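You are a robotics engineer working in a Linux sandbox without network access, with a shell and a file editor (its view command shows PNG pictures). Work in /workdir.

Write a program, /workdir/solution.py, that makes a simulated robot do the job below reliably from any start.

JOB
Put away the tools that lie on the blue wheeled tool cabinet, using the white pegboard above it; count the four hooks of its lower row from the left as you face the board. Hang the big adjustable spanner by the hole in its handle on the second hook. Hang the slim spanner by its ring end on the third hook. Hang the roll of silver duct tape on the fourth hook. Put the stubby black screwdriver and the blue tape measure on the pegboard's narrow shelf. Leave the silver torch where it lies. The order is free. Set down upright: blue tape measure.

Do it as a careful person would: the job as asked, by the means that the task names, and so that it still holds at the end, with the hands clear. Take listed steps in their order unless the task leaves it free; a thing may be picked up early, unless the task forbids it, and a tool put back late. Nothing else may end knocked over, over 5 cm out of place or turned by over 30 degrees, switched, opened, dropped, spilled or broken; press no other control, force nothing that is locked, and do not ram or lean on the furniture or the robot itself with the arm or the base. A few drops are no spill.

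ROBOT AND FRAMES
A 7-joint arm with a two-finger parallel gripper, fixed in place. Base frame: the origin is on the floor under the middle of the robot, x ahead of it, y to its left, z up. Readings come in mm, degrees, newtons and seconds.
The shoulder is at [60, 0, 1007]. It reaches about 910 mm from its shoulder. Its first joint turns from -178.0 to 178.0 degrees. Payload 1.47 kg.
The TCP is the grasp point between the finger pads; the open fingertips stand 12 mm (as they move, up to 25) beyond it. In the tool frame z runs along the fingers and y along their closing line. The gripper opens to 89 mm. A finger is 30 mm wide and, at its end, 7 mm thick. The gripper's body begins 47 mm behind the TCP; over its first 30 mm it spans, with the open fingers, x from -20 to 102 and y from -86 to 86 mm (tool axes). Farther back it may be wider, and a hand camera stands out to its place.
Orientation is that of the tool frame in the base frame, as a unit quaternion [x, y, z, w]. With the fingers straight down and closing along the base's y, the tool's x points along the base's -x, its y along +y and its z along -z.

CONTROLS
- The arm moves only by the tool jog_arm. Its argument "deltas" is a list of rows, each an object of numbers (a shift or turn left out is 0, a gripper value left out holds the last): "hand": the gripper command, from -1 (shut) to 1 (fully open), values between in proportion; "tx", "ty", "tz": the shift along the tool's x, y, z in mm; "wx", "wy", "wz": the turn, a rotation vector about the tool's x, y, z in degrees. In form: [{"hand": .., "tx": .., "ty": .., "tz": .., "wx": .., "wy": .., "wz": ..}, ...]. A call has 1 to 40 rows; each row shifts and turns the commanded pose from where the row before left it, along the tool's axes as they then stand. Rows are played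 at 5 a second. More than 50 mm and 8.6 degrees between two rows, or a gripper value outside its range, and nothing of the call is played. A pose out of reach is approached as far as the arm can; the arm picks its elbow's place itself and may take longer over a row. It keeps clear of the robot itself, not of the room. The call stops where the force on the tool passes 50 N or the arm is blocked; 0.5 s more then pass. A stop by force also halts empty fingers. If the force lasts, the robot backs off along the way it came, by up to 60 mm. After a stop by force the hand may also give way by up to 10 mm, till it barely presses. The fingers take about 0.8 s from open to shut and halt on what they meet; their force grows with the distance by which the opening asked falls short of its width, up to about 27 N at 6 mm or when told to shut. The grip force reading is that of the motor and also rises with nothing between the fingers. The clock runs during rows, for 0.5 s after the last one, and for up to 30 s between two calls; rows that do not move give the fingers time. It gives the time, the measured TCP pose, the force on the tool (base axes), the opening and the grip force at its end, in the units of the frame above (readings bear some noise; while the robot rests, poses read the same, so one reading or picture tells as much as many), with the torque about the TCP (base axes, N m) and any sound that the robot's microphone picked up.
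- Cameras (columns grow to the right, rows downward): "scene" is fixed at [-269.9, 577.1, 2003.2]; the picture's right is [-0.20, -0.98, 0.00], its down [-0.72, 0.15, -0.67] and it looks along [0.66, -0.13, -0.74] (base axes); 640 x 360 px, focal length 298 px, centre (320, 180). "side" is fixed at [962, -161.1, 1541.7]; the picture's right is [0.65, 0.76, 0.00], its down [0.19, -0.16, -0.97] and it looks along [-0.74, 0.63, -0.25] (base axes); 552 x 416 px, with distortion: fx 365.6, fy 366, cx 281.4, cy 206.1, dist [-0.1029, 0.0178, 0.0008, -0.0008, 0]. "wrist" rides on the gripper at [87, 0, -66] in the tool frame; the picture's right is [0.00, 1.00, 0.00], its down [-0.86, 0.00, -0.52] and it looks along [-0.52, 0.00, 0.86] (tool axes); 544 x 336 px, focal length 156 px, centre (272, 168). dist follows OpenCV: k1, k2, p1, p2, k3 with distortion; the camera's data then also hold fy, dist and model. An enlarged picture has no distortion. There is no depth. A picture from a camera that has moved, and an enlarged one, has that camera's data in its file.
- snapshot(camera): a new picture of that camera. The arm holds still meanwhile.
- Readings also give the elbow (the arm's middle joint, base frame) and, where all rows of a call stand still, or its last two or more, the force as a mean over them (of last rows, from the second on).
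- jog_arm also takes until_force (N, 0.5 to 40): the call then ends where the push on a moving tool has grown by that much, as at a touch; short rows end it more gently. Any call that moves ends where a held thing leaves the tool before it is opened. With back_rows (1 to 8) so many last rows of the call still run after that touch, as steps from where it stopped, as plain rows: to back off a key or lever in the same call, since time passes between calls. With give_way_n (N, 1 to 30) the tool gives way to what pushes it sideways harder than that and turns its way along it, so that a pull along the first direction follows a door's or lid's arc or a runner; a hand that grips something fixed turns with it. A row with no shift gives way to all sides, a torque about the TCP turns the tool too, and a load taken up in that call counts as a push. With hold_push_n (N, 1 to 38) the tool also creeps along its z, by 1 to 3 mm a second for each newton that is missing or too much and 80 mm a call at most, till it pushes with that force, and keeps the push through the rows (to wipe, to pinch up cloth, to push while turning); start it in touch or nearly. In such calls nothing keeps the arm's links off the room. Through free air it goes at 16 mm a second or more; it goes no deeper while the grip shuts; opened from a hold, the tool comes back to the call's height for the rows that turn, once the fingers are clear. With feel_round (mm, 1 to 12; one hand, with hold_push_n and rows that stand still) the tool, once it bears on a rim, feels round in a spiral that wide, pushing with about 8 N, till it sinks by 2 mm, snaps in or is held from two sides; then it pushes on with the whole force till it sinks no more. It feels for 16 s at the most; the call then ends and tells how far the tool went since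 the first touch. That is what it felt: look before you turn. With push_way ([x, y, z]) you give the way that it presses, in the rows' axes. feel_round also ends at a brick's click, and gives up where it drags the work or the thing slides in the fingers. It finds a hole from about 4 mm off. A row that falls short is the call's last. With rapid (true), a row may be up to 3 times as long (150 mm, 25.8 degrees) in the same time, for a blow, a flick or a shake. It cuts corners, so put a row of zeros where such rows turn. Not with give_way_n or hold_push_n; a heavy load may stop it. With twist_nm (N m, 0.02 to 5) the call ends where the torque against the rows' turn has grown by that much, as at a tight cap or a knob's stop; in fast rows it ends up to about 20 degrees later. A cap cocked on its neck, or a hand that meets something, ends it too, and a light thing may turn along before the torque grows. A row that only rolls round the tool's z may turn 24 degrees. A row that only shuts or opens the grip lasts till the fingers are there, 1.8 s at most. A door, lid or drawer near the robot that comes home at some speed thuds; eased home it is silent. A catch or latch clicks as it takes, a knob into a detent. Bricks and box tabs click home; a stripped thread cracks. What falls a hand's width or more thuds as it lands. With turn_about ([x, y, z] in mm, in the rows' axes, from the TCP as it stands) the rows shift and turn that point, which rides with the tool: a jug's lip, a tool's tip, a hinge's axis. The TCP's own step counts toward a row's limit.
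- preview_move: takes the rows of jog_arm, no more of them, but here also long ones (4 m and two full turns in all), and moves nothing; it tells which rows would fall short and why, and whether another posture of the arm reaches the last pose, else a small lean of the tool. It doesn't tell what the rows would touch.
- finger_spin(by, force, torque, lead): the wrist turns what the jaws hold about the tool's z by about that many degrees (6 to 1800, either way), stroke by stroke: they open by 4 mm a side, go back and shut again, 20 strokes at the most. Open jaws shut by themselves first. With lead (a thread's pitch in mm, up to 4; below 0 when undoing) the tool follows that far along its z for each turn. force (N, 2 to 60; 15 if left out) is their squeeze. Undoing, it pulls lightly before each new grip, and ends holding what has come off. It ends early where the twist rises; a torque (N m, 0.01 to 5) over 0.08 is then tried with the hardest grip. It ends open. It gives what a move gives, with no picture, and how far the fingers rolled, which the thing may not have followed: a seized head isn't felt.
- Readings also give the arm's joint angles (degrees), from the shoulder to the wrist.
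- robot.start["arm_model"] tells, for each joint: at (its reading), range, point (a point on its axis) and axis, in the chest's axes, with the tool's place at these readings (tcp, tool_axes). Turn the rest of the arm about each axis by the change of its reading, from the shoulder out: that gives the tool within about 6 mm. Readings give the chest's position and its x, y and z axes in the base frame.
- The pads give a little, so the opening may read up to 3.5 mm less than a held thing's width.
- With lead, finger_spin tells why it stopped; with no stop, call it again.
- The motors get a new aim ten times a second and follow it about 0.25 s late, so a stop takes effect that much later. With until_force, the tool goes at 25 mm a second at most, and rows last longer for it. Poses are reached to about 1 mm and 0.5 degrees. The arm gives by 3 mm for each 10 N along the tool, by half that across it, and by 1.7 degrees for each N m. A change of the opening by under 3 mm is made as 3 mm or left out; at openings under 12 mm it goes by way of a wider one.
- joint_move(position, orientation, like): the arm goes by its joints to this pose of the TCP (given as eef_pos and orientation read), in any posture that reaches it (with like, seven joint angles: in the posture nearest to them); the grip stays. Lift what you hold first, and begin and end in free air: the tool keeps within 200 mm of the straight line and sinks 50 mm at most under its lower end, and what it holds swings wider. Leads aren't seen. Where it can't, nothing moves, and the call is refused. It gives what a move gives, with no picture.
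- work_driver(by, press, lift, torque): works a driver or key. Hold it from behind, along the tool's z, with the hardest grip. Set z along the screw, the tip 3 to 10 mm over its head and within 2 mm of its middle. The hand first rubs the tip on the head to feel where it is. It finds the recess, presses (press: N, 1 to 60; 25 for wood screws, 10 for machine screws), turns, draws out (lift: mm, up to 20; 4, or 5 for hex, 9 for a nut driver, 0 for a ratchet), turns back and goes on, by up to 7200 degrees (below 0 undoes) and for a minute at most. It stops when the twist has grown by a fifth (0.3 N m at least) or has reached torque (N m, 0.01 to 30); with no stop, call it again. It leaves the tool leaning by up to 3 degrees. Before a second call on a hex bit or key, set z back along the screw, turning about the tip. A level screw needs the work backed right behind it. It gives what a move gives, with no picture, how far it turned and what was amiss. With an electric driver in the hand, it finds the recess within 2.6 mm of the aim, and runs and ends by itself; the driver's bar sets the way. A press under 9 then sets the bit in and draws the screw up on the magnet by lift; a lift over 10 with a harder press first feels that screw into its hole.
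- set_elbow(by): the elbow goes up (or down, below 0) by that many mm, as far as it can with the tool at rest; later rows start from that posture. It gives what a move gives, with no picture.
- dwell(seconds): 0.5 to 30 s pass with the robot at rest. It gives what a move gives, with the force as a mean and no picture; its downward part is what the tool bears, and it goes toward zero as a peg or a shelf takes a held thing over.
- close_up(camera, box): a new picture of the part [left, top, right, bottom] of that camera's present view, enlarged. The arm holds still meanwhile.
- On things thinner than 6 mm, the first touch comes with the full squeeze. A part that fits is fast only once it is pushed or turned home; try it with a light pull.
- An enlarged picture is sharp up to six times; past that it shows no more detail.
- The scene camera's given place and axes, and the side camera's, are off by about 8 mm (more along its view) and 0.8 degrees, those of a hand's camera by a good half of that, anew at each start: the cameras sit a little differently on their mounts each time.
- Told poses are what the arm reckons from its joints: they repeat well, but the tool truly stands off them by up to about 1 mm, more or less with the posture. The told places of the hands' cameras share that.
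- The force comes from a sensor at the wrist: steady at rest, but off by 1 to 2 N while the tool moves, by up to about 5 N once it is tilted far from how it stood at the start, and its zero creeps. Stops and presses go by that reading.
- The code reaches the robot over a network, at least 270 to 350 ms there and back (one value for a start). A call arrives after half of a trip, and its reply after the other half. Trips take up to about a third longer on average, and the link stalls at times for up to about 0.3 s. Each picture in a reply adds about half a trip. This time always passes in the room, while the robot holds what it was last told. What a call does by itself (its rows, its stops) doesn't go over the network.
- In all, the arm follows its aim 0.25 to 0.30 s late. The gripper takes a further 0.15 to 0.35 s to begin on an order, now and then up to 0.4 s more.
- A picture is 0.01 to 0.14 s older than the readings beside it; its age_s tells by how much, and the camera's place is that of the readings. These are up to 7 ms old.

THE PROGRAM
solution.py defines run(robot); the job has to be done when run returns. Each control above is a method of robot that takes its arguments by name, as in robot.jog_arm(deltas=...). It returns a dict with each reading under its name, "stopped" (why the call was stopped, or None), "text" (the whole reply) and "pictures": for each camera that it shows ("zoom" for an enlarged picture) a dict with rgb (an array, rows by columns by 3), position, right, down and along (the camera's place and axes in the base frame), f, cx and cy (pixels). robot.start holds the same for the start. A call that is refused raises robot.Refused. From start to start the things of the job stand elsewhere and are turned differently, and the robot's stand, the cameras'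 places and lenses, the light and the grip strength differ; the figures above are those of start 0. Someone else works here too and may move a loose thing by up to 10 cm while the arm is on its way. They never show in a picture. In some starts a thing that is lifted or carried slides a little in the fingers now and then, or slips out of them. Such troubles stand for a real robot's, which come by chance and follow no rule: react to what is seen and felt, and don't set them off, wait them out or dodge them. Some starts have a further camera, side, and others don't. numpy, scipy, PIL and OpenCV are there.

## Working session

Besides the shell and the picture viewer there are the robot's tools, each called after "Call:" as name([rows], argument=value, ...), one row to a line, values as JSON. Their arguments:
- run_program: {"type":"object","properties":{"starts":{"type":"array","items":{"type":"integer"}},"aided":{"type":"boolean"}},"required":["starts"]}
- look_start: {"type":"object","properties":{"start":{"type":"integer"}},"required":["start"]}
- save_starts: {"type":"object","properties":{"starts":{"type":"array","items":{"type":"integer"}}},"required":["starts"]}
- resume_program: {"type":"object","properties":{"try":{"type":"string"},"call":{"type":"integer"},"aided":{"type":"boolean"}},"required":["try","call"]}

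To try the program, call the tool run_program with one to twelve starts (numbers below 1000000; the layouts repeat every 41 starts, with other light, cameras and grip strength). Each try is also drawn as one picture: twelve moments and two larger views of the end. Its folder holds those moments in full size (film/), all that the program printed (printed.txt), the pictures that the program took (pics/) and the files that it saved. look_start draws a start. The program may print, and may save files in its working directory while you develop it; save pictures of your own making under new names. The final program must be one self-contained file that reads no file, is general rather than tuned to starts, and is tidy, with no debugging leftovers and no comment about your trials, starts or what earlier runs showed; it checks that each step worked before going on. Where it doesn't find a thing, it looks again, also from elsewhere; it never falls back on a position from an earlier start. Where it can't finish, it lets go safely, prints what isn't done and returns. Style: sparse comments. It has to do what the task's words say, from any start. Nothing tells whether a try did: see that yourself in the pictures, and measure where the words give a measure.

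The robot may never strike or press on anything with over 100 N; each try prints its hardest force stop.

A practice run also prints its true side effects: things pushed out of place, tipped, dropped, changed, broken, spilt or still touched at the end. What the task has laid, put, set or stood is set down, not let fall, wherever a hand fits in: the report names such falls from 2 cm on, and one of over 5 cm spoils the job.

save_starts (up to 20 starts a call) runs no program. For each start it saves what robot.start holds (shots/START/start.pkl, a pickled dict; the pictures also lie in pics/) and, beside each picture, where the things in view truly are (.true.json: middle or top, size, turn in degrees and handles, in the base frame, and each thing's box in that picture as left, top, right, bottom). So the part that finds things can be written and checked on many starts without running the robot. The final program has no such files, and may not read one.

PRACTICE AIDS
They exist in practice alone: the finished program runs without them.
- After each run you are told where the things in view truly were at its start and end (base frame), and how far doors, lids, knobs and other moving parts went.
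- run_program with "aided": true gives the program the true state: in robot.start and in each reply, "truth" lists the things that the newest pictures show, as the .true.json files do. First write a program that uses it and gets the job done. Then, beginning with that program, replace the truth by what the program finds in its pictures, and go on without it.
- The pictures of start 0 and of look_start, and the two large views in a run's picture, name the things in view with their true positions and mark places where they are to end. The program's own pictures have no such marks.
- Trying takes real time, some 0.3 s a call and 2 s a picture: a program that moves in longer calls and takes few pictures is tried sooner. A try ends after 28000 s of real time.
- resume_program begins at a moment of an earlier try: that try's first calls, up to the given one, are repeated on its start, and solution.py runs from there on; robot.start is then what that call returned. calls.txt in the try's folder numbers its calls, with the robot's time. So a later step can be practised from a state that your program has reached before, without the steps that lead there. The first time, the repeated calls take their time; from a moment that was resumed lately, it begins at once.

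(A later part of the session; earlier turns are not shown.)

```bash
cd /workdir/dev; cat src/30_eyes.py src/35_edges.py
```

```text
# ---------------------------------------------------------------- pictures

HAND_CAMERA = frame((87, 0, -66), axes((-0.5176, 0, 0.8556), Y))
BODY_SLOPE = 0.76


class View:
    """A picture and its camera's pose in the room."""

    def __init__(self, picture, room=np.eye(4), mount=np.eye(4)):
        self.rgb = np.asarray(picture["rgb"], np.float32)
        self.f, self.centre = picture["f"], np.array([picture["cx"], picture["cy"]]) - 0.5
        self.told = frame(picture["position"], axes(picture["along"], np.array(picture["right"], float)))
        self.pose = inv(room) @ self.told @ mount
        self.free = np.ones(self.rgb.shape[:2], np.float32)
        self.blurred = {}

    @property
    def eye(self):
        return self.pose[:3, 3]

    def project(self, points):
        p = (points - self.eye) @ self.pose[:3, :3]
        return self.centre + self.f * p[..., :2] / np.maximum(p[..., 2:], 1e-2)

    def rays(self, pixels):
        return np.c_[(pixels - self.centre) / self.f, np.ones(len(pixels))]

    def hide(self, balls):
        for ball in balls:
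            depth = (ball[:3] - self.eye) @ self.pose[:3, 2]
            if depth > ball[3] + 15:
                stretch = np.linalg.norm(ball[:3] - self.eye) / depth
                middle = tuple(int(v) for v in self.project(ball[:3]))
                cv2.circle(self.free, middle, int(self.f * (ball[3] + 2) * stretch / depth), 0, -1)

    def tones(self, blur):
        """Log brightness, blueness and the free area, blurred by about that many pixels."""
        blur = 2 ** (np.round(2 * np.log2(max(blur, 0.6))) / 2)
        if blur not in self.blurred:
            rgb = cv2.GaussianBlur(self.rgb, (0, 0), blur)
            self.blurred[blur] = np.dstack([np.log(rgb.mean(2) + 10), blueness(rgb), self.free])
        return self.blurred[blur]

    def flat(self, plane, half, scale, image=None):
        """The picture laid onto a plane's x and y; also where it is valid."""
        x, y = (np.arange(-h, h + 1e-6, scale) for h in half)
        points = plane[:3, 3] + x[None, :, None] * plane[:3, 0] + y[:, None, None] * plane[:3, 1]
        pixels = self.project(points).astype(np.float32)
        image = self.rgb if image is None else image
        return (cv2.remap(image, pixels, None, cv2.INTER_LINEAR, borderMode=cv2.BORDER_REPLICATE),
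                cv2.remap(self.free, pixels, None, cv2.INTER_LINEAR) > 0.99)


def blueness(rgb):
    return (rgb[..., 2] - rgb[..., 0]) / (rgb[..., 2] + rgb[..., 0] + 25)


def aimed(eye, target, up=Z, roll=0.0, raise_by=15.0):
    """A tool pose whose camera sees the target somewhat above the fingers."""
    way = np.subtract(target, eye, dtype=float)
    return frame(eye, axes(way, np.cross(way, up))) @ turn(2, roll) @ turn(0, -raise_by) @ inv(HAND_CAMERA)


class Eyes:
    def __init__(self, arm):
        self.arm, self.mount = arm, np.eye(4)

    def look(self, points=None, mask_hand=True):
        """A picture of the hand's camera, enlarged to hold the points."""
        arm, whole = self.arm, self.arm.robot.start["pictures"]["wrist"]
        size = np.array(whole["rgb"].shape[1::-1], float)
        zoom = 1.0
        if points is not None:
            p = moved(inv(arm.pose @ HAND_CAMERA), points)
            pixels = np.clip([whole["cx"], whole["cy"]] + whole["f"] * p[:, :2] / np.maximum(p[:, 2:], 1), 0, size)
            low, high = pixels.min(0), pixels.max(0)
            zoom = min(6.0, (size / (high - low + 4)).min())
        if zoom > 1.1:
            half = size / zoom / 2
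            middle = np.clip((low + high) / 2, half, size - half)
            box = np.round(np.r_[middle - half, middle + half]).astype(int).tolist()
            picture = arm.robot.close_up(camera="wrist", box=box)["pictures"]["zoom"]
        else:
            picture = arm.robot.snapshot(camera="wrist")["pictures"]["wrist"]
        view = View(picture, arm.room, self.mount)
        if mask_hand:
            view.hide(carried(arm.pose, hand_balls(arm.width)))
        view.free[max(int(view.centre[1] + BODY_SLOPE * view.f), 0):] = 0
        return view


def find_cabinet(view, near, reach, scale, yaws):
    """The blue rim around the dark mat, searched about a frame: its pose and a score."""
    half = np.array([reach, reach])
    rgb, seen = view.flat(near @ frame((0, 0, MAT + RIM_HEIGHT)), half, scale)
    blue = (np.clip(blueness(rgb) * 5, 0, 1) * seen).astype(np.float32)
    dark = (rgb.mean(2) < 0.42 * np.percentile(view.rgb.mean(2), 80)) * (1 - blue) * seen
    steps = np.arange(-440, 441, scale)
    spots = np.stack(np.meshgrid(steps, steps), -1)

    def match(yaw):
        out = (np.abs(spots @ spin(2, yaw)[:2, :2]) - CABINET).max(-1)

        def band(middle, width):
            weight = np.exp(-((out - middle) / width) ** 2)
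            return (weight / weight.sum()).astype(np.float32)

        score = (cv2.filter2D(blue, -1, band(-5, 7) - band(-30, 12), borderType=cv2.BORDER_CONSTANT)
                 + cv2.filter2D(dark, -1, band(-35, 18) - band(20, 14), borderType=cv2.BORDER_CONSTANT))
        row, column = np.unravel_index(score.argmax(), score.shape)
        return float(score.max()), yaw, np.array([column, row]) * scale - half

    best = max((match(yaw) for yaw in yaws), key=lambda m: m[0])
    score, yaw, middle = max((match(best[1] + d) for d in np.arange(-2, 2.1, 0.5)), key=lambda m: m[0])
    return near @ frame((*middle, 0), spin(2, yaw)), score


def peg_holes(view):
    """Pixels of the pegboard's holes."""
    plane, half = frame((0, 0, 1500), spin(0, 90)), np.array([430.0, 230.0])
    rgb, seen = view.flat(plane, half, 1.0)
    grey = rgb.mean(2)
    board = cv2.medianBlur(grey.astype(np.uint8), 21).astype(np.float32)
    spot = cv2.GaussianBlur((board - grey) / (board + 5), (0, 0), 2.2)
    if seen.sum() < 1000:
        return np.zeros((0, 2))
    plain = ndimage.minimum_filter(board * seen, 25, mode="constant") > 0.65 * np.percentile(board[seen], 80)
    points = []
    for row, column in np.argwhere((spot == ndimage.maximum_filter(spot, 15)) & (spot > 0.08) & plain):
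        weight = np.clip(spot[row - 8:row + 9, column - 8:column + 9] - 0.4 * spot[row, column], 0, None)
        points.append((*(np.array(ndimage.center_of_mass(weight))[::-1] + (column - 8, row - 8) - half), 0))
    points = moved(plane, np.reshape(points, (-1, 3)))
    return view.project(points[unit(points - view.eye)[:, 1] > 0.6])


def fit_board(views, room):
    """From the lattice of holes: the room frame, the hand camera's true mount, one hole's x and z, and the misfit."""
    rays = [view.rays(peg_holes(view)) for view in views]
    if min(len(r) for r in rays) < 25:
        return room, np.eye(4), None, np.inf

    def board(x):
        return room @ twist([0, x[6], 0, 0, 0, x[7]])

    def hits(x, i):
        T = inv(board(x)) @ views[i].told @ twist(x[:6])
        d = rays[i] @ T[:3, :3].T
        return (T[:3, 3] - d * T[1, 3] / d[:, 1:2])[:, ::2] - x[8:]

    def wave(x, i):
        return np.exp(2j * np.pi * hits(x, i) / PEG_PITCH).mean(0)

    def misfit(x, cells):
        e = np.concatenate([hits(x, i) - c for i, c in enumerate(cells)]).ravel()
        return np.r_[e / (1 + e * e) ** 0.25, x[:3] / 4, x[3:6] / 0.4]

    tries = [np.r_[np.zeros(6), g, 0, 0] for g in grid(np.arange(-60, 61, 3), np.arange(-4, 4.1, 0.5))]
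    x = max(tries, key=lambda x: sum(np.abs(wave(x, i)).sum() for i in range(len(views))))
    x[8:] = np.angle(wave(x, 0)) / (2 * np.pi) * PEG_PITCH
    for n in list(range(1, len(views) + 1)) + [len(views)]:
        cells = [np.round(hits(x, i) / PEG_PITCH - np.angle(wave(x, i)) / (2 * np.pi)) * PEG_PITCH for i in range(n)]
        fit = least_squares(misfit, x, args=(cells,))
        x = fit.x
    return board(x), twist(x[:6]), x[8:], np.median(np.abs(fit.fun))


# ---------------------------------------------------------------- fitting shapes to pictures

# An edge sample is a row: two points (the one farther out makes the outline), the edge's tangent and outward
# normal, a radius, the way it must face to be seen, and its kind. Four samples in a row make one stretch.
DARK, ANY, BRIGHT, BLUE = -1, 0, 1, 2
Sighting = namedtuple("Sighting", "pose score sight")


def along(points, count):
    points = np.asarray(points, float)
    run = np.r_[0, np.cumsum(np.linalg.norm(np.diff(points, axis=0), axis=1))]
    marks = (np.arange(4 * count) + 0.5) / (4 * count) * run[-1]
    spot = [np.stack([np.interp(marks + d, run, p) for p in points.T], 1) for d in (-0.7, 0, 0.7)]
    return spot[1], unit(spot[2] - spot[0])


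def samples(a, b, tangent, normal, radius, facing, kind):
    columns = a, b, tangent, normal, np.reshape(radius, (-1, 1)), facing, [kind]
    return np.hstack([np.broadcast_to(c, (len(a), np.shape(c)[-1])) for c in columns]).astype(np.float32)


def wall(points, heights, count, kind, rim=0):
    """The side of an outline that has the material on its left.

    With rim it is hidden from below, and seen edge-on it shows its upper (1) or lower (-1) rim.
    """
    spots, tangent = along(np.c_[points, np.zeros(len(points))], count)
    normal = np.cross(tangent, Z)
    return samples(spots + heights[0] * Z, spots + heights[1] * Z, tangent, normal + rim * 0.25 * Z, 0,
                   abs(rim) * unit(Z + normal / 3), kind)


def crest(x, z, radius, side, facing):
    """Where a face that is rounded about y turns out of sight."""
    spots, _ = along([(x, -11, z), (x, 11, z)], 2)
    return samples(spots, spots, Y, side * X, radius, facing * X, ANY)


def arc(radius, first, last, middle=(0, 0)):
    a = np.radians(np.linspace(first, last, 40))
    return np.stack([np.cos(a), np.sin(a)], 1) * radius + middle


def lathe(profile, count, kind):
    """Both sides of a body of revolution about x."""
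    spots, _ = along(profile, count)
    axis = np.outer(spots[:, 0], X)
    return np.vstack([samples(axis, axis, X, s * Y, spots[:, 1], 0 * Z, kind) for s in (1, -1)])


def rod(a, b, radius, count):
    way = np.subtract(b, a, dtype=float)
    T = frame(a, axes(np.cross(way, X), way))
    return placed(T, lathe([(0, radius), (np.linalg.norm(way), radius)], count, DARK))


def placed(T, edges):
    edges = edges.copy()
    for i in (0, 3, 6, 9, 13):
        edges[:, i:i + 3] = edges[:, i:i + 3] @ T[:3, :3].T + (i < 6) * T[:3, 3]
    return edges


def mirrored(edges):
    return placed(np.diag([1, -1, 1, 1]), edges)


def outline(edges, poses, view, size):
    """Pixels just inside and outside of each edge at each pose, and how well the edge faces the camera."""
    camera = (inv(poses) @ view.pose).astype(np.float32)
    eye, R = camera[:, None, :3, 3], camera[:, :3, :3]
    a, b = edges[:, :3] - eye, edges[:, 3:6] - eye
    ray = unit(a)
    out = np.cross(edges[:, 6:9], ray)
    seen = np.clip(np.linalg.norm(out, axis=-1) * 4 - 1, 0, 1)
    if edges[:, 13:16].any():
        seen *= np.where(edges[:, 13:16].any(1), np.clip(-5 * (ray * edges[:, 13:16]).sum(-1) - 0.3, 0, 1), 1)
    out = unit(out) * np.where((out * edges[:, 9:12]).sum(-1, keepdims=True) < 0, -1, 1).astype(np.float32)
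    spot = (np.where((b * out).sum(-1, keepdims=True) > 0, b, a) + edges[:, 12:13] * out) @ R
    step = size * out @ R
    inside, outside = ((view.centre + view.f * p[..., :2] / np.maximum(p[..., 2:], 1)).astype(np.float32)
                       for p in (spot - step, spot + step))
    return inside, outside, seen * (spot[..., 2] > 10)


def agreement(edges, poses, views, size, signed):
    """For each pose, how well the edges show in the views (0 to 1), and what share of them is in sight."""
    total, weight, sight = 0, 1e-3, 0
    kind = edges[::4, 16] * (signed | (edges[::4, 16] == BLUE))
    full = np.stack([np.select([kind == BRIGHT, kind == DARK], [0.5, 0.3], 0.16), np.full(len(kind), 0.15)], 1).repeat(4, 0)
    for view in views:
        scale = view.f / np.linalg.norm(at(poses[0], edges[0, :3]) - view.eye)
        pixels = max(size * scale, 0.9)
        inside, outside, facing = outline(edges, poses, view, pixels / scale)
        image = view.tones(pixels / 2)
        inside, outside = (cv2.remap(image, p, None, cv2.INTER_LINEAR) for p in (inside, outside))
        seen = facing * (inside[..., 2] > 0.99) * (outside[..., 2] > 0.99)
        step = np.tanh((inside - outside)[..., :2] / full)
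        step = (np.where(kind.repeat(4) == BLUE, step[..., 1], step[..., 0]) * seen).reshape(len(poses), -1, 4).sum(2)
        total = total + np.where(kind == ANY, np.abs(step), step * np.sign(kind)).sum(1)
        weight, sight = weight + seen.sum(1), np.maximum(sight, seen.sum(1) / (facing.sum(1) + 1))
    return total / (weight + 0.1 * len(edges)), sight


def settle(edges, start, views, spread, signed, pivot=np.eye(4), sizes=(3.0, 0.6), crowd=600, trust=0.0):
    """Search about a pose, by the given spread in the pivot's axes, for the best fit: that pose and its score."""
    spread, keep = np.array(spread, float), 24
    tries = rng.normal(size=(crowd, 6))
    tries[0] = 0
    for n, size in enumerate(np.geomspace(*sizes, 14)):
        poses = pivot @ twist(tries * spread) @ inv(pivot) @ start
        score = agreement(edges, poses, views, size, signed)[0] - trust * (tries ** 2).sum(1)
        order = np.argsort(-score)[:keep]
        best = tries[order]
        a, b, c = (rng.random((3, 130)) ** 1.5 * keep).astype(int)
        tries = np.vstack([best, best[a] + 0.6 * (best[b] - best[c]) + rng.normal(size=(130, 6)) * 0.25 * 0.75 ** n])
    pose = poses[order[0]]
    score, sight = agreement(edges, pose[None], views, max(1.2, sizes[1]), signed)
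    return Sighting(pose, float(score[0]), float(sight[0]))


def refit(edges, pose, views, spread, signed, pivot, margin, shifts=(np.eye(4),)):
    """The fit right at a pose, unless one farther off is better by a margin."""
    near = settle(edges, pose, views, np.minimum(spread, 0.5), signed, pivot, (1.5, 0.6), 100, 0.01)
    far = max((settle(edges, S @ pose, views, spread, signed, S @ pivot, crowd=1200, trust=0.006) for S in shifts),
              key=lambda seen: seen.score)
    return far if far.score > near.score + margin else near
```

```bash
cd /workdir/dev; cat src/40_things.py src/50_find.py
```

```text
# ---------------------------------------------------------------- the things

Grip = namedtuple("Grip", "pose width opening cost final")


def hand_at(point, closing, approach):
    return frame(point, axes(approach, np.cross(closing, approach)))


def low_grip(x, floor, reach, width, lean, side):
    """A grip across a lying thing at x, with the fingertips' lowest corner on the floor given."""
    a = np.radians(lean)
    hand = hand_at((0, 0, 0), side * Y, (-np.sin(a), 0, -np.cos(a)))
    ahead = np.clip(reach / np.tan(2 * a), -15, 15) if lean else 0
    corner = 15 * np.sign(hand[2, 0]) if lean else 0
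    return frame((x + ahead, 0, floor)) @ hand @ frame((corner, 0, -finger_tip(width)))


def both_sides(points, heights, count):
    return np.vstack([wall(side, heights, count, BRIGHT) for side in (points, np.array(points)[::-1] * (1, -1))])


def hook_bend(hook):
    return hook + (0, -HOOK_REACH, 0)


def onto_shelf(pose):
    return [frame((0, -90, 55)) @ pose, frame((0, 0, 32)) @ pose, pose]


class Thing:
    """A tool's shape in its own frame, and where it was last seen.

    give is how it may shift and turn in the fingers, sags how far it may sink in them,
    and leeway how it may settle once it is let go.
    """
    handy, symmetric = 0, False
    give, sags = (7, 0.6, 7, 0.7, 10, 0.7), [0]

    def __init__(self):
        self.pose, self.placed, self.tries = None, False, 0

    @property
    def telltale(self):
        """The part to look at while it is held."""
        return self.balls[:, :3]

    @property
    def middle(self):
        return self.edges[:, :3].mean(0)

    def looks(self):
        """The ways it may lie on the mat: its edges and its pose before any shift or yaw."""
        return [(self.edges, frame((0, 0, MAT + self.height)))]

    def blocks(self):
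        found = []
        yaw = heading(self.pose[:, 0] if abs(self.pose[2, 0]) < 0.7 else self.pose[:, 1])
        for low, high, corner in self.boxes:
            points = moved(turn(2, -yaw) @ self.pose, grid(*zip(low, high)))
            part = block(points.min(0), points.max(0))
            part[:3], part[6], part[7] = spin(2, yaw) @ part[:3], yaw, corner * (self.pose[2, 2] > 0.9)
            found.append(part)
        return found


class Spanner(Thing):
    """Its frame lies in the hole, with x along the handle."""
    telltale = np.array([(-8, 0, 0), (55, 0, 0)])
    leeway = (1.5, 1.5, 4, 4, 3, 2)

    def looks(self):
        return [(edges, frame((0, 0, MAT + self.height))) for edges in (type(self).edges, mirrored(type(self).edges))]

    def grips(self):
        return [Grip(low_grip(self.balance + shift, 0.5 - self.height, 5, self.width, lean, side), self.width, opening,
                     abs(lean - 20) * 1.5 + abs(shift) * 3 + (42 - opening) * 2, side > 0)
                for lean in range(-30, 51, 10) for shift in (0, -12, 10, -24) for side in (1, -1)
                for opening in (self.width + 22, self.width + 10)]

    def goals(self, hooks):
        """From where it shows against the mat: over the hook's tip, round the bend and down the shank."""
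        bend = hook_bend(hooks[self.hook])
        found = []
        for tilt in (58, 50, 42):
            stations = [(bend + (0, -180, -125), 95), (bend + TIP_WAY * (TIP_LENGTH + 22), tilt), (bend + TIP_WAY * 7, tilt),
                        (bend + (0, 0, 1), 34), (bend + (0, 8, 0), self.end[1] + 3), (bend + (0, self.end[0], -1), self.end[1])]
            found.append(([frame(p, spin(0, -a) @ axes(-Y, -Z)) for p, a in stations], (58 - tilt) * 4))
        return found


class BigSpanner(Spanner):
    name, hook = "adjustable spanner", 1
    height, width, balance, play, end = 4.5, 22.0, 101.0, 3.2, (9, 13)
    boxes = [((-12, -13, -4.5), (135, 13, 5), 0), ((128, -29, -4.5), (196, 27, 11), 15)]
    balls = np.array([(x, 0, 0, 12) for x in range(0, 130, 18)]
                     + [(x, y, 3, 12) for x in (145, 165, 184) for y in (-17, 0, 15)], float)
    edges = np.vstack([
        wall(arc(5.5, 360, 0), (3.5, 3.5), 4, BRIGHT), wall(arc(11.2, 90, 270), (2.5, 0), 4, BRIGHT),
        both_sides([(0, -11), (30, -10.4), (60, -10), (90, -10), (108, -10.8), (124, -12.8)], (2.5, 0), 8),
        wall([(139.5, -17.3), (153.5, -22.3), (161.5, -27.3), (171.5, -28.3), (190.5, -13.3)], (9, 2), 3, BRIGHT),
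        wall([(190.5, -13.3), (165.5, -3.3), (168.5, 6.7), (195.5, -1.3)], (9, 9), 2, BRIGHT),
        wall([(195.5, 2), (188.5, 16.7), (183.5, 20.7), (160.5, 26.7), (141.5, 23.7), (133.5, 20.7)], (9, 2), 4, BRIGHT)])


class SlimSpanner(Spanner):
    name, hook = "slim spanner", 2
    height, width, balance, play, end = 4.0, 13.0, 82.0, 4.7, (20, 3)
    boxes = [((-11, -11, -4), (140, 11, 5), 0), ((133, -15, -4), (165, 15, 5), 10)]
    balls = np.array([(x, 0, 0, 11) for x in range(0, 140, 17)] + [(150, 0, 0, 15)], float)
    edges = np.vstack([
        wall(arc(7, 360, 0), (4, 4), 4, BRIGHT), wall(arc(10.5, 50, 310), (4, 2), 5, BRIGHT),
        both_sides([(12, -7.2), (20, -6.5), (45, -6.3), (90, -6.9), (118, -7.7), (134, -9.5)], (1, 0), 8),
        wall([(140, -11), (149, -14.5), (157, -13), (163, -6)], (2, 0), 2, BRIGHT),
        wall([(162, -3.5), (149, -6), (145, 0), (147, 6), (159, 10)], (2, 2), 2, BRIGHT),
        wall([(158, 13), (150, 15.5), (142, 14.5), (136, 10.5)], (2, 0), 2, BRIGHT)])


class DuctTape(Thing):
    name, hook, height, symmetric = "duct tape", 3, 24.0, True
    give, leeway = (7, 0.6, 7, 8, 10, 3), (3, 3, 4, 4, 4, 0)
    boxes = [((-58, -58, -24), (58, 58, 24), 58)]
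    balls = np.array([(*(spin(2, a) @ (47, 0, z)), 14) for a in range(0, 360, 24) for z in (-12, 12)])
    edges = np.vstack([wall(arc(57.5, 0, 360), (24, -24), 10, BRIGHT), wall(arc(57.5, 0, 360), (24, 24), 8, BRIGHT),
                       wall(arc(38.5, 360, 0), (24, 24), 10, BRIGHT)])

    def grips(self):
        found = []
        for around, lean, side in grid(range(0, 360, 15), range(-40, 41, 10), (1, -1)):
            approach = spin(0, lean) @ -Z
            hand = hand_at(np.array([46.5, 0, 12]) - approach * (8 + abs(lean) / 6), side * X, approach)
            found.append(Grip(turn(2, around) @ hand, 22, 48, abs(lean) * 4, abs(lean) <= 20))
        return found

    def goals(self, hooks):
        x, _, z = hooks[self.hook]
        found = []
        for roll in range(0, 360, 15):
            R = spin(0, 90) @ spin(2, roll)
            found.append(([frame((x, y, z + up), R) for y, up in ((-150, 5), (-72, 5), (-56, -16), (-56, -34))], 0))
        return found


class ShelfThing(Thing):
    leeway = (7, 7, 2, 1, 3, 10)

    def goals(self, hooks):
        """Places on the shelf, clear of where the spanners hang."""
        found = []
        for yaw in self.shelf_yaws:
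            balls = carried(turn(2, yaw), self.balls)
            low, high = (balls[:, :2] - balls[:, 3:]).min(0), (balls[:, :2] + balls[:, 3:]).max(0)
            for x, y in grid((0, -35, 35, -205, 205), (0, -8, 8)):
                play = (SHELF_DEPTH - high[1] + low[1]) / 2 - abs(y)
                aside = min(abs(x - hooks[n][0]) for n in (1, 2)) - (high[0] - low[0]) / 2
                if play > 2 and aside > 35:
                    cost = max(14 - play, 0) * self.fussy + abs(y) + max(55 - aside, 0) * 2 + (abs(x) > 100) * self.outer
                    for roll, pitch in self.cants:
                        R = spin(2, yaw) @ spin(1, pitch) @ spin(0, roll)
                        T = frame((*((x, SHELF_Y + y) - (low + high) / 2), SHELF_Z + self.height), R)
                        found.append((onto_shelf(T), cost + 2 * abs(roll) + 3 * abs(pitch)))
        return found


class Screwdriver(ShelfThing):
    name, height, fussy, outer, handy = "screwdriver", 16.5, 5, 30, 180
    shelf_yaws = [side * a + b for a in (20, 32, 42, 48, 53) for side in (1, -1) for b in (0, 180)]
    cants = grid((0, -13, 13), (0, -8, 8))
    boxes = [((-22, -18, -16.5), (36, 18, 17), 5), ((30, -4, -4), (73, 4, 4), 0)]
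    balls = np.array([(-7, 0, 0, 16.5), (6, 0, 0, 16.5), (22, 0, 0, 14), (45, 0, 0, 4), (58, 0, 0, 4), (69, 0, 0, 3)], float)
    edges = np.vstack([lathe([(-18, 16), (-10, 17.5), (8, 17.5), (21, 13.5), (29, 14.5)], 4, ANY),
                       lathe([(35, 2.8), (55, 2.8)], 3, BRIGHT), lathe([(58, 2.8), (66, 2.3)], 1, ANY),
                       wall([(-20, 10), (-22, 0), (-20, -10)], (8, -8), 2, ANY), wall([(32, -10), (32, 10)], (9, 0), 1, ANY)])

    def grips(self):
        square = [Grip(low_grip(2, 6.5 - self.height, 10, 35, lean, side), 35, opening, abs(lean) * 0.3 + (62 - opening) * 3, True)
                  for lean in range(-70, 71, 10) for side in (1, -1) for opening in (62, 48)]
        return square + [Grip(turn(0, roll) @ low_grip(2, -6.5, 6.5, 35, lean, side), 35, 47, 150 + abs(lean), False)
                         for roll, lean, side in grid((-18, 18), range(-30, 31, 15), (1, -1))]

    def goals(self, hooks):
        """Where the hand has no room to lean aside, the blade may lie on the shelf's lip."""
        return super().goals(hooks) + [(onto_shelf(frame((x, -35, SHELF_Z + self.height + 1), spin(2, yaw) @ spin(1, pitch))), 250 + pitch)
                                       for x, yaw, pitch in grid((0, -35, 35, -205, 205), (-70, -90, -110), (0, 6))]


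class TapeMeasure(ShelfThing):
    name, height, fussy, outer = "tape measure", 33.5, 10, 0
    shelf_yaws, cants = range(0, 360, 10), [(0, 0)]
    give, sags = (3.5, 0.6, 3.5, 0.7, 6, 0.7), [0, 10, 20, 30]
    boxes = [((-36, -16, -33.5), (36, 16, 33.5), 3)]
    balls = np.array([(x, y, z, 9) for x, z in ((-27, -24), (0, -24), (27, -24), (-26, 2), (26, 2), (-15, 20), (15, 20))
                      for y in (-7, 7)], float)
    flank = placed(turn(0, 90), np.vstack([
        wall([(36, -32), (35, -12), *arc(34.8, 0, 180, (-0.8, -0.3)), (-34.5, -32), (36, -32)], (-15, 15), 14, ANY, 1),
        wall(arc(27.5, 0, 360, (-1.5, 0)), (16, 19), 9, BLUE, -1)]))
    button = placed(frame((-1.5, 0, 0)) @ turn(1, 40.5), wall(arc(1, 0, 360) * (10, 8), (35, 37.5), 4, BLUE, -1))
    edges = np.vstack([flank, mirrored(flank), button, crest(-0.8, -0.3, 34.8, 1, -1), crest(-0.8, -0.3, 34.8, -1, 1),
                       crest(35, -31, 1.5, 1, 1), crest(-33.5, -31, 1.5, -1, -1)])

    def looks(self):
        return super().looks() + [(self.edges, frame((0, 0, MAT + 18), spin(0, a))) for a in (90, -90)]

    def grips(self):
        found = []
        for lean, side in grid(range(-90, 91, 10), (1, -1)):
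            approach = spin(1, lean) @ -Z
            found += [Grip(hand_at(up * Z - 8 * approach, side * Y, approach), 30, opening,
                           abs(lean) * 0.3 + (60 - opening) * 3 + 2 * up, True) for opening in (60, 46) for up in (0, 11)]
            approach = spin(0, lean) @ -Z
            found += [Grip(hand_at(-5 * Z - back * approach, side * X, approach), 71, OPEN,
                           110 + 60 * (abs(lean) < 40) + 3 * back, True) for back in (3, 13)]
        return found


class Torch(Thing):
    name, height = "torch", 22.0
    boxes = [((-84, -17, -22), (35, 17, 17), 0), ((30, -23, -22), (84, 23, 23), 0)]
    edges = np.vstack([lathe([(-80, 15), (22, 15), (46, 22), (80, 22)], 8, BRIGHT),
                       wall([(-83, 10), (-83, -10)], (9, 0), 1, BRIGHT), wall([(83, -14), (83, 14)], (15, 0), 1, BRIGHT)])


# ---------------------------------------------------------------- finding things

SCALE = 2.0


def mat_map(views, cabinet, height):
    """How bright all the views agree that it is at a height over the cabinet."""
    half, layers = CABINET + 16, []
    for view in views:
        tones, seen = view.flat(cabinet @ frame((0, 0, height)), half, SCALE, view.tones(1))
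        if seen.sum() > 500:
            value = tones[..., 0] - np.percentile(tones[..., 0][seen], 30)
            layers.append(np.where(seen, np.clip((value - 0.3) / 0.45, 0, 1), np.nan))
    return np.nan_to_num(np.fmin.reduce(layers + [np.full(seen.shape, np.nan)]), nan=0.3).astype(np.float32)


def peaks(score, count):
    tops = np.argwhere(score == ndimage.maximum_filter(score, 13))
    return tops[np.argsort(-score[tuple(tops.T)])[:count]]


def bright_seeds(edges, rest, views, cabinet):
    """Likely poses of a thing with bright parts, by sliding its outline over the mat."""
    edges = placed(rest, edges[edges[:, 16] == BRIGHT])
    bright = np.max([mat_map(views, cabinet, edges[:, 2].mean() + d) for d in (-8, -4, 0, 4)], 0)
    bright = cv2.GaussianBlur(bright, (0, 0), 0.7)
    middle = edges[:, :3].mean(0) * (1, 1, 0)
    spots = np.vstack([edges[:, :3] - middle + (edges[:, 12:13] + d) * edges[:, 9:12] for d in (-2.5, 3.5)])
    size, yaws, scores = int(np.linalg.norm(spots[:, :2], axis=1).max() / SCALE) + 2, np.arange(0, 360, 4), []
    for yaw in yaws:
        cells = np.round(spots @ spin(2, yaw)[:2].T / SCALE).astype(int) + size
        kernel = np.zeros((2 * size + 1,) * 2, np.float32)
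        np.add.at(kernel, (cells[:, 1], cells[:, 0]), np.repeat([1, -1], len(edges)))
        scores.append(cv2.filter2D(bright, -1, kernel, borderType=cv2.BORDER_REPLICATE))
    scores = np.array(scores) * np.pad(np.ones(np.subtract(bright.shape, 26)), 13)
    found = []
    for row, column in peaks(scores.max(0), 5):
        for flip in (0, 180):
            spot = np.array([column, row]) * SCALE - CABINET - 16
            found.append(cabinet @ frame((*spot, 0), spin(2, yaws[scores[:, row, column].argmax()] + flip)) @ frame(-middle) @ rest)
    return found


def blue_seeds(edges, rest, views, cabinet):
    """Likely poses of a thing with blue parts, from the blue that is not the cabinet's rim."""
    found = []
    for view in views:
        blue = np.minimum(view.tones(1)[..., 1], 0.3) * view.free
        rays = view.rays(np.argwhere(blue > 0.13)[:, ::-1]) @ view.pose[:3, :3].T
        low, high = (moved(inv(cabinet), view.eye + rays * (z - view.eye[2]) / np.minimum(rays[:, 2:], -1e-3))[:, :2]
                     for z in (MAT + RIM_HEIGHT / 2, MAT + 38))
        keep = (np.abs((np.abs(low) - CABINET).max(1) + 5) > 16) & (np.abs(high) < CABINET + 10).all(1)
        found.append((high[keep], np.full(keep.sum(), 1 / view.f ** 2)))
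    spots, weights = (np.concatenate(part) for part in zip(*found))
    counts = np.histogram2d(*spots.T, [np.arange(-h - 12, h + 13, 4) for h in CABINET], weights=weights)[0]
    seeds = []
    for cell in peaks(ndimage.gaussian_filter(counts, 4), 3):
        tries = grid(range(-28, 29, 4), range(-28, 29, 4), range(0, 360, 12))
        poses = cabinet @ frame(np.c_[tries[:, :2] + cell * 4 - CABINET - 10, tries[:, :1] * 0], spin(2, tries[:, 2])) @ rest
        near = [v for v in views if agreement(edges, poses[len(poses) // 2][None], [v], 3, True)[1] > 0.2][:3]
        if near:
            seeds += list(poses[np.argsort(-agreement(edges[::2][:len(edges) // 8 * 4], poses, near, 3.5, True)[0])[:3]])
    return seeds


def on_mat(edges, pose, views, spread=4.0):
    """The best fit near a pose, sliding and turning on the mat."""
    pivot = frame(at(pose, edges[:, :3].mean(0)))
    views = [v for v in views if agreement(edges, pose[None], [v], 3, True)[1] > 0.1]
    if not views:
        return Sighting(pose, 0, 0)
    return settle(edges, pose, views, (spread, spread, 0, 0, 0, spread), True, pivot, crowd=int(40 * spread))


def search(thing, views, cabinet):
    """The best sighting of a thing anywhere on the mat, and the edges it shows."""
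    def is_inside(pose):
        return (np.abs(at(inv(cabinet) @ pose, thing.middle)[:2]) < CABINET - 12).all()

    best = Sighting(None, 0, 0), thing.edges
    for edges, rest in thing.looks():
        seeds = list(filter(is_inside, (blue_seeds if BLUE in edges[:, 16] else bright_seeds)(edges, rest, views, cabinet)))
        rough = agreement(edges, np.array(seeds), views, 3, True)[0] if seeds else np.zeros(0)
        for n in np.argsort(-rough)[:3]:
            seen = on_mat(edges, seeds[n], views) if rough[n] > 0.6 * rough.max() else best[0]
            if seen.score > best[0].score and seen.sight > 0.45 and is_inside(seen.pose):
                best = seen, edges
        if best[0].score > 0.6 and not isinstance(thing, Spanner):
            break
    return best


def without(views, things):
    """The views with some things blanked out."""
    views = [copy.copy(view) for view in views]
    for view in views:
        view.free, view.blurred = view.free.copy(), {}
        for thing in things:
            _, pixels, seen = outline(thing.edges, thing.pose[None], view, 3)
            if (seen > 0).mean() > 0.3:
                cv2.fillConvexPoly(view.free, cv2.convexHull(np.clip(pixels[seen > 0], -3000, 3000).astype(np.int32)), 0)
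    return views


def hook_edges(prongs, reach):
    """A hook's frame lies on the board, level with its bend."""
    parts = []
    for x in prongs:
        bend = np.array([x, -reach, 0])
        parts += [rod((x, -10, (10 - reach) * 0.07), bend, 2.3, 5), rod(bend + 2 * TIP_WAY, bend + TIP_LENGTH * TIP_WAY, 2.3, 3)]
    return np.vstack(parts)


HOOK_ROW = np.vstack([hook_edges(HOOK_XS[1:3], HOOK_REACH), hook_edges(HOOK_XS[3] + np.array([-11.5, 11.5]), HOOK_REACH + 11)])
RIM = np.vstack([wall(grid((-1, 1), (-1, 1))[order] * (CABINET - inset), (MAT + RIM_HEIGHT, MAT), 40, BLUE)
                 for order, inset in (([0, 2, 3, 1, 0], 0), ([0, 1, 3, 2, 0], RIM_WIDTH))])


def find_hook_row(views, hole):
    """The middle of the lower row, from its three free hooks and the lattice they sit in; also a score."""
    x, z = hole + (PEG_PITCH / 2, HOOK_RISE)
    cells = grid(range(-3, 4), [0], range(-4, 5)) + np.round(np.array([-x, 0, SHELF_Z + 190 - z]) / PEG_PITCH)
    tries = cells * PEG_PITCH + (x, 0, z)
    score = agreement(HOOK_ROW, frame(tries), views, 2, True)[0]
    return tries[score.argmax()], score.max()
```

```bash
cd /workdir/dev; cat src/60_plan.py src/65_scout.py
```

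```text
# ---------------------------------------------------------------- planning

LET_GO = 13
SHELF_TOP = block((-268, -94, SHELF_Z - 9), (268, 0, SHELF_Z))
Plan = namedtuple("Plan", "cost grip postures goal")
Move = namedtuple("Move", "cost thing plan turning")


def board_blocks(hooks):
    z = hooks[1][2]
    blocks = [block((-2000, 18, 0), (2000, 500, 3000)), block((-455, 0, 1118), (455, 100, 1800)),
              block((-268, -94, SHELF_Z - 9), (268, 0, SHELF_Z - 7)), block((-268, -96, SHELF_Z - 9), (268, -91, SHELF_Z + 15)),
              block((-455, -125, z + 90), (455, 0, 1800)), block((165, -75, z - 65), (228, 0, 1800)),
              block((-428, -98, z - 110), (-308, 0, z + 25))]
    for (x, _, z), half, reach in zip(hooks[1:], (3, 3, 14), (84, 84, 96)):
        blocks += [block((x - half, -reach + 8, z - 8), (x + half, 0, z + 3)),
                   block((x - half, -reach, z), (x + half, 12 - reach, z + 20))]
    return blocks


def cabinet_blocks(cabinet):
    """The mat comes first."""
    x, y = CABINET
    blocks = [block((-x, -y, 0), (x, y, MAT)), block((-x, -y - 60, 0), (x + 70, y, MAT - 25))]
    for s in (-1, 1):
        blocks += [block((s * (x - 4) - 4, -y, 0), (s * (x - 4) + 4, y, MAT + RIM_HEIGHT)),
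                   block((-x, s * (y - 4) - 4, 0), (x, s * (y - 4) + 4, MAT + RIM_HEIGHT))]
    for part in blocks:
        part[:3], part[6] = at(cabinet, part[:3]), heading(cabinet[:, 0])
    return blocks


def under_shelf(hand):
    return np.clip(hand[1, 3] + 110, 0, 70)


def stand_off(hand):
    """A pose before a grip, with the fingers above anything on the mat."""
    back = hand @ frame((0, 0, -65 - 0.6 * under_shelf(hand)))
    lowest = moved(back, [(-15, 0, 25), (15, 0, 25)])[:, 2].min()
    return frame((0, 0, max(MAT + 85 - lowest, 10))) @ back


def lifting(hand):
    """The way up with a thing: off the mat first, then back and over the others."""
    return [frame((0, 0, 25)) @ hand, frame((*(-65 * hand[:2, 2] - (0, under_shelf(hand))), 82)) @ hand]


def tightness(gap):
    return np.where(gap > 1.5, 400 / (np.maximum(gap, 0) + 1) + np.clip(14 - gap, 0, None) * 3, np.inf)


def sweep(poses, balls, blocks):
    """The least gap along each of several paths."""
    poses = np.asarray(poses)
    spots = carried(poses, balls)
    spots = np.concatenate([spots, (spots[..., 1:, :, :] + spots[..., :-1, :, :]) / 2], -3)
    return gaps(spots, blocks).min((-1, -2))


class Planner:
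    """Chooses a grip that suits both the place where a thing lies and the one it goes to."""

    def __init__(self, robot):
        self.arm = Arm(robot)
        self.cabinet = frame((0, CABINET_Y, 0))
        self.hooks = np.outer(HOOK_XS, X) + (SHELF_Z + 190) * Z
        self.things = [BigSpanner(), SlimSpanner(), DuctTape(), Torch(), TapeMeasure(), Screwdriver()]

    def loose(self, but=None):
        return [b for t in self.things if t is not but and t.pose is not None for b in t.blocks()]

    def blocks(self, but=None):
        return cabinet_blocks(self.cabinet) + board_blocks(self.hooks) + self.loose(but)

    def in_reach(self, poses):
        wrist = at(self.arm.room @ np.asarray(poses), (0, 0, -WRIST[2]))
        return (np.linalg.norm(wrist - SHOULDER, axis=-1) < 715).all(-1)

    def picks(self, thing, pose):
        """The grips that fit where the thing lies, with their costs."""
        blocks, found = self.blocks(thing), []
        for grip in thing.grips():
            hand = pose @ grip.pose
            if abs(hand[2, 1]) > 0.4 or hand[2, 2] > -0.3:
                continue
            path, balls = [stand_off(hand), hand, *lifting(hand)], hand_balls(grip.opening)
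            low = carried(hand, balls)
            if (low[:, 2] - 1.25 * low[:, 3]).min() > MAT - 2 and self.in_reach(path):
                brush = sweep(path[2:] @ inv(grip.pose), thing.balls, blocks) < 0
                found.append((grip.cost + tightness(sweep(path, balls, blocks[1:])) + 150 * brush, grip))
        return sorted((f for f in found if np.isfinite(f[0])), key=lambda f: f[0])

    def mat_goals(self, thing):
        """Free places on the mat, at best with the thing in line with the robot."""
        me, found = at(inv(self.arm.room), SHOULDER)[:2], []
        middle = (thing.balls[:, :3].min(0) + thing.balls[:, :3].max(0)) / 2 * (1, 1, 0)
        for x, y, off in grid(range(-240, 241, 60), range(-150, 91, 40), range(-160, 181, 20)):
            spot = at(self.cabinet, (x, y, MAT + thing.height))
            T = frame(spot, spin(2, heading(me - spot[:2]) + thing.handy + off)) @ frame(-middle)
            if (np.abs(moved(inv(self.cabinet) @ T, thing.balls[:, :3])[:, :2]) < CABINET - 50).all():
                found.append(([frame((0, 0, up)) @ T for up in (85, 30, 0)], 2 * abs(off) + 0.3 * abs(x) + 0.6 * abs(y + 30)))
        return found

    def best_goal(self, thing, hold, width, joints, goals, bound=np.inf):
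        """The best of the goals for a thing held so: its cost, its path and the postures to begin it in."""
        blocks, best = self.blocks(thing), (bound, None, None)
        paths = np.array([path for path, _ in goals])
        costs = np.array([cost for _, cost in goals], float)
        near = np.flatnonzero(self.in_reach(paths @ hold))
        hands = paths[near] @ hold
        leaving = hands[:, -1:] @ frame(np.outer((0, -30, -60), Z))
        gap = np.min([sweep(hands, hand_balls(width), blocks[1:]), sweep(leaving, hand_balls(min(width + LET_GO, OPEN)), blocks[1:]),
                      sweep(paths[near], thing.balls, self.loose(thing)) - 8], 0)
        gap[sweep(leaving, hand_balls(width), [SHELF_TOP]) < 0] = 0
        for cost, n in sorted(zip(costs[near] + tightness(gap), near)):
            if cost >= best[0]:
                break
            first, strain = self.arm.postures(list(paths[n] @ hold), blocks, best[0] - cost)
            cost += np.min(strain + 0.6 * np.clip(np.linalg.norm(first - joints, axis=1) - 130, 0, None), initial=np.inf)
            if cost < best[0]:
                best = (cost, list(paths[n]), (first, strain))
        return best

    def plan(self, thing, goals, final=True):
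        blocks, best = self.blocks(thing), Plan(np.inf, None, None, None)
        for cost, grip in self.picks(thing, thing.pose):
            if cost >= best.cost:
                break
            if final and not grip.final:
                continue
            hand = thing.pose @ grip.pose
            first, strain = self.arm.postures([stand_off(hand), hand, lifting(hand)[1]], blocks, best.cost - cost)
            if len(first):
                cost += strain.min()
                rest, path, _ = self.best_goal(thing, grip.pose, grip.width, self.arm.nearest(first, strain), goals, best.cost - cost)
                if path:
                    best = Plan(cost + rest, grip, (first, strain), path)
        return best

    def next_move(self, thing):
        """Straight to its place, or first to a handier spot on the mat if that is much easier."""
        goals, pose = thing.goals(self.hooks), thing.pose
        direct = self.plan(thing, goals)
        if direct.cost > 340:
            first = self.plan(thing, self.mat_goals(thing), False)
            if first.cost + 80 < direct.cost:
                thing.pose = first.goal[-1]
                cost, thing.pose = max(first.cost, self.plan(thing, goals).cost) + 80, pose
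                if cost < direct.cost:
                    return Move(cost, thing, first, True)
        return Move(direct.cost, thing, direct, False)


# ---------------------------------------------------------------- looking round

class Scout(Planner):
    """Finds the furniture and the things with the hand's camera."""

    def __init__(self, robot):
        super().__init__(robot)
        self.eyes = Eyes(self.arm)

    @property
    def on_the_mat(self):
        return [thing for thing in self.things if not thing.placed]

    def keep_clear(self, of_board=0):
        self.arm.blocks = self.blocks()
        self.arm.fences = [block((-350, -445, 0), (350, 0, MAT + 68)), block((-900, -of_board, 0), (900, 50, 2000))]

    def find_bearings(self):
        arm, robot = self.arm, self.arm.robot
        for attempt in range(3):
            picture = robot.snapshot(camera="scene")["pictures"]["scene"]
            cabinet, score = find_cabinet(View(picture), np.eye(4), 1300, 5.0, range(0, 180, 4))
            if score > 0.5:
                break
            arm.jog([arm.shifted(80 * Z)], until_force=10)
        else:
            raise Trouble("the cabinet was not found")
        if cabinet[:3, 1] @ cabinet[:3, 3] < 0:
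            cabinet = cabinet @ turn(2, 180)
        arm.room = cabinet @ inv(self.cabinet)
        self.keep_clear(180)
        arm.reach([aimed((x, y, 1400), at(self.cabinet, MAT * Z), roll=roll)
                   for roll in (0, 180) for y in (-470, -400) for x in (0, 100, -100)])
        cabinet, score = find_cabinet(self.eyes.look(), self.cabinet, 440, 2.5, (-3, 0, 3))
        if score > 0.5:
            arm.room = arm.room @ cabinet @ inv(self.cabinet)
        for aside in (0, 35, -35):
            if self.find_board(at(inv(arm.room), SHOULDER)[0] * 0.4 + aside):
                return
        raise Trouble("the pegboard's hooks were not found")

    def find_board(self, x):
        """Five views of the holes fix the board and the camera's mount."""
        arm, views = self.arm, []
        self.keep_clear(130)
        for across, rise, roll in ((0, 0, 0), (-90, 0, -55), (110, 0, 0), (0, 40, 55), (-110, -30, 0)):
            arm.reach([aimed((x + across, y, z + rise), (x - across * 0.4, 0, 1420 - rise), roll=roll * k, raise_by=25)
                       for k in (1, 0.7, 0.3) for y, z in ((-270, 1440), (-300, 1410), (-340, 1380))])
            views.append(self.eyes.look())
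        room, mount, hole, misfit = fit_board(views, arm.room)
        if misfit > 0.9:
            return False
        for view in views:
            view.pose = inv(room) @ view.told @ mount
        middle, score = find_hook_row(views, hole)
        if score < 0.2:
            return False
        arm.room, self.eyes.mount = room @ frame(middle * X), mount
        self.hooks[:, 2] = middle[2]
        return True

    def mat_views(self, side, nearer):
        """Enlarged views of the whole mat from over one half of it."""
        eyes = [(side * x, y + nearer, z) for x, y, z in ((150, -360, 1370), (120, -400, 1350), (80, -320, 1370), (150, -300, 1370))]
        self.keep_clear()
        self.arm.reach([aimed(eye, (side * 160, -200, MAT), up=Y, roll=roll) for roll in (0, -side * 40, side * 40) for eye in eyes])
        parts = (((-30, 337), (-440, -200)), ((-30, 337), (-240, 15)), ((-337, 30), (-440, 15)))
        return [self.eyes.look(grid(side * np.array(xs), ys, (MAT, MAT + 40))) for xs, ys in parts]

    def survey(self):
        """Find what lies on the mat, looking again from elsewhere while something is missing."""
        first = 1 if self.arm.pose[0, 3] > 0 else -1
        for nearer in (0, 90):
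            views = self.mat_views(first, nearer) + self.mat_views(-first, nearer)
            rim = settle(RIM, self.cabinet, views, (5, 4, 0, 0, 0, 0.5), True, self.cabinet, (5, 1.5), 150)
            if rim.score > 0.5:
                self.cabinet = rim.pose
            found = []
            for thing in self.on_the_mat:
                seen = on_mat(thing.edges, thing.pose, views) if thing.pose is not None else None
                thing.pose = seen.pose if seen and seen.score > 0.6 else None
                found += [thing] * (thing.pose is not None)
            for thing in [t for t in self.on_the_mat if t.pose is None]:
                seen, edges = search(thing, without(views, found), self.cabinet)
                if seen.score > 0.48:
                    thing.pose, thing.edges = seen.pose, edges
                    found.append(thing)
            if len(found) == len(self.on_the_mat):
                return

    def others(self, thing):
        return [t for t in self.on_the_mat if t is not thing and t.pose is not None]

    def sight(self, thing, view, spread=3.0):
        return on_mat(thing.edges, thing.pose, without([view], self.others(thing)), spread)

    def close_look(self, thing):
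        return self.eyes.look(padded(moved(thing.pose, thing.balls[:, :3]), 24))

    def confirm(self, thing):
        """Make sure that a thing still lies where it was seen."""
        seen = self.sight(thing, self.close_look(thing))
        if seen.score < 0.42:
            raise Moved("it is not where it was seen")
        thing.pose = frame(seen.pose[:3, 3], (thing.pose if thing.symmetric else seen.pose)[:3, :3])

    def confirm_neighbours(self, thing):
        view = self.eyes.look()
        for other in self.others(thing):
            if np.linalg.norm(at(other.pose, other.middle) - at(thing.pose, thing.middle)) < 280:
                seen = self.sight(other, view)
                if seen.sight > 0.5 and seen.score < 0.3:
                    raise Moved(f"the {other.name} is not where it was seen")

    def is_in_place(self, thing):
        """Whether it shows where it was let go."""
        seen = settle(thing.edges, thing.pose, [self.close_look(thing)], thing.leeway, False, thing.pose, trust=0.005)
        if seen.score > 0.4:
            thing.pose = seen.pose
        return seen.score > 0.4

    def inspect(self, thing):
        """Look from the front, and if need be from both sides, whether it is in its place."""
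        spot = at(thing.pose, thing.middle)
        for aside in (0, 90, -90):
            self.keep_clear()
            self.arm.reach([aimed((spot[0] * k + aside, y, spot[2] + rise), spot, raise_by=22)
                            for k in (1, 0.8, 0.6) for y, rise in ((-260, 70), (-310, 40), (-330, 130))])
            if self.is_in_place(thing):
                return True
        return False
```

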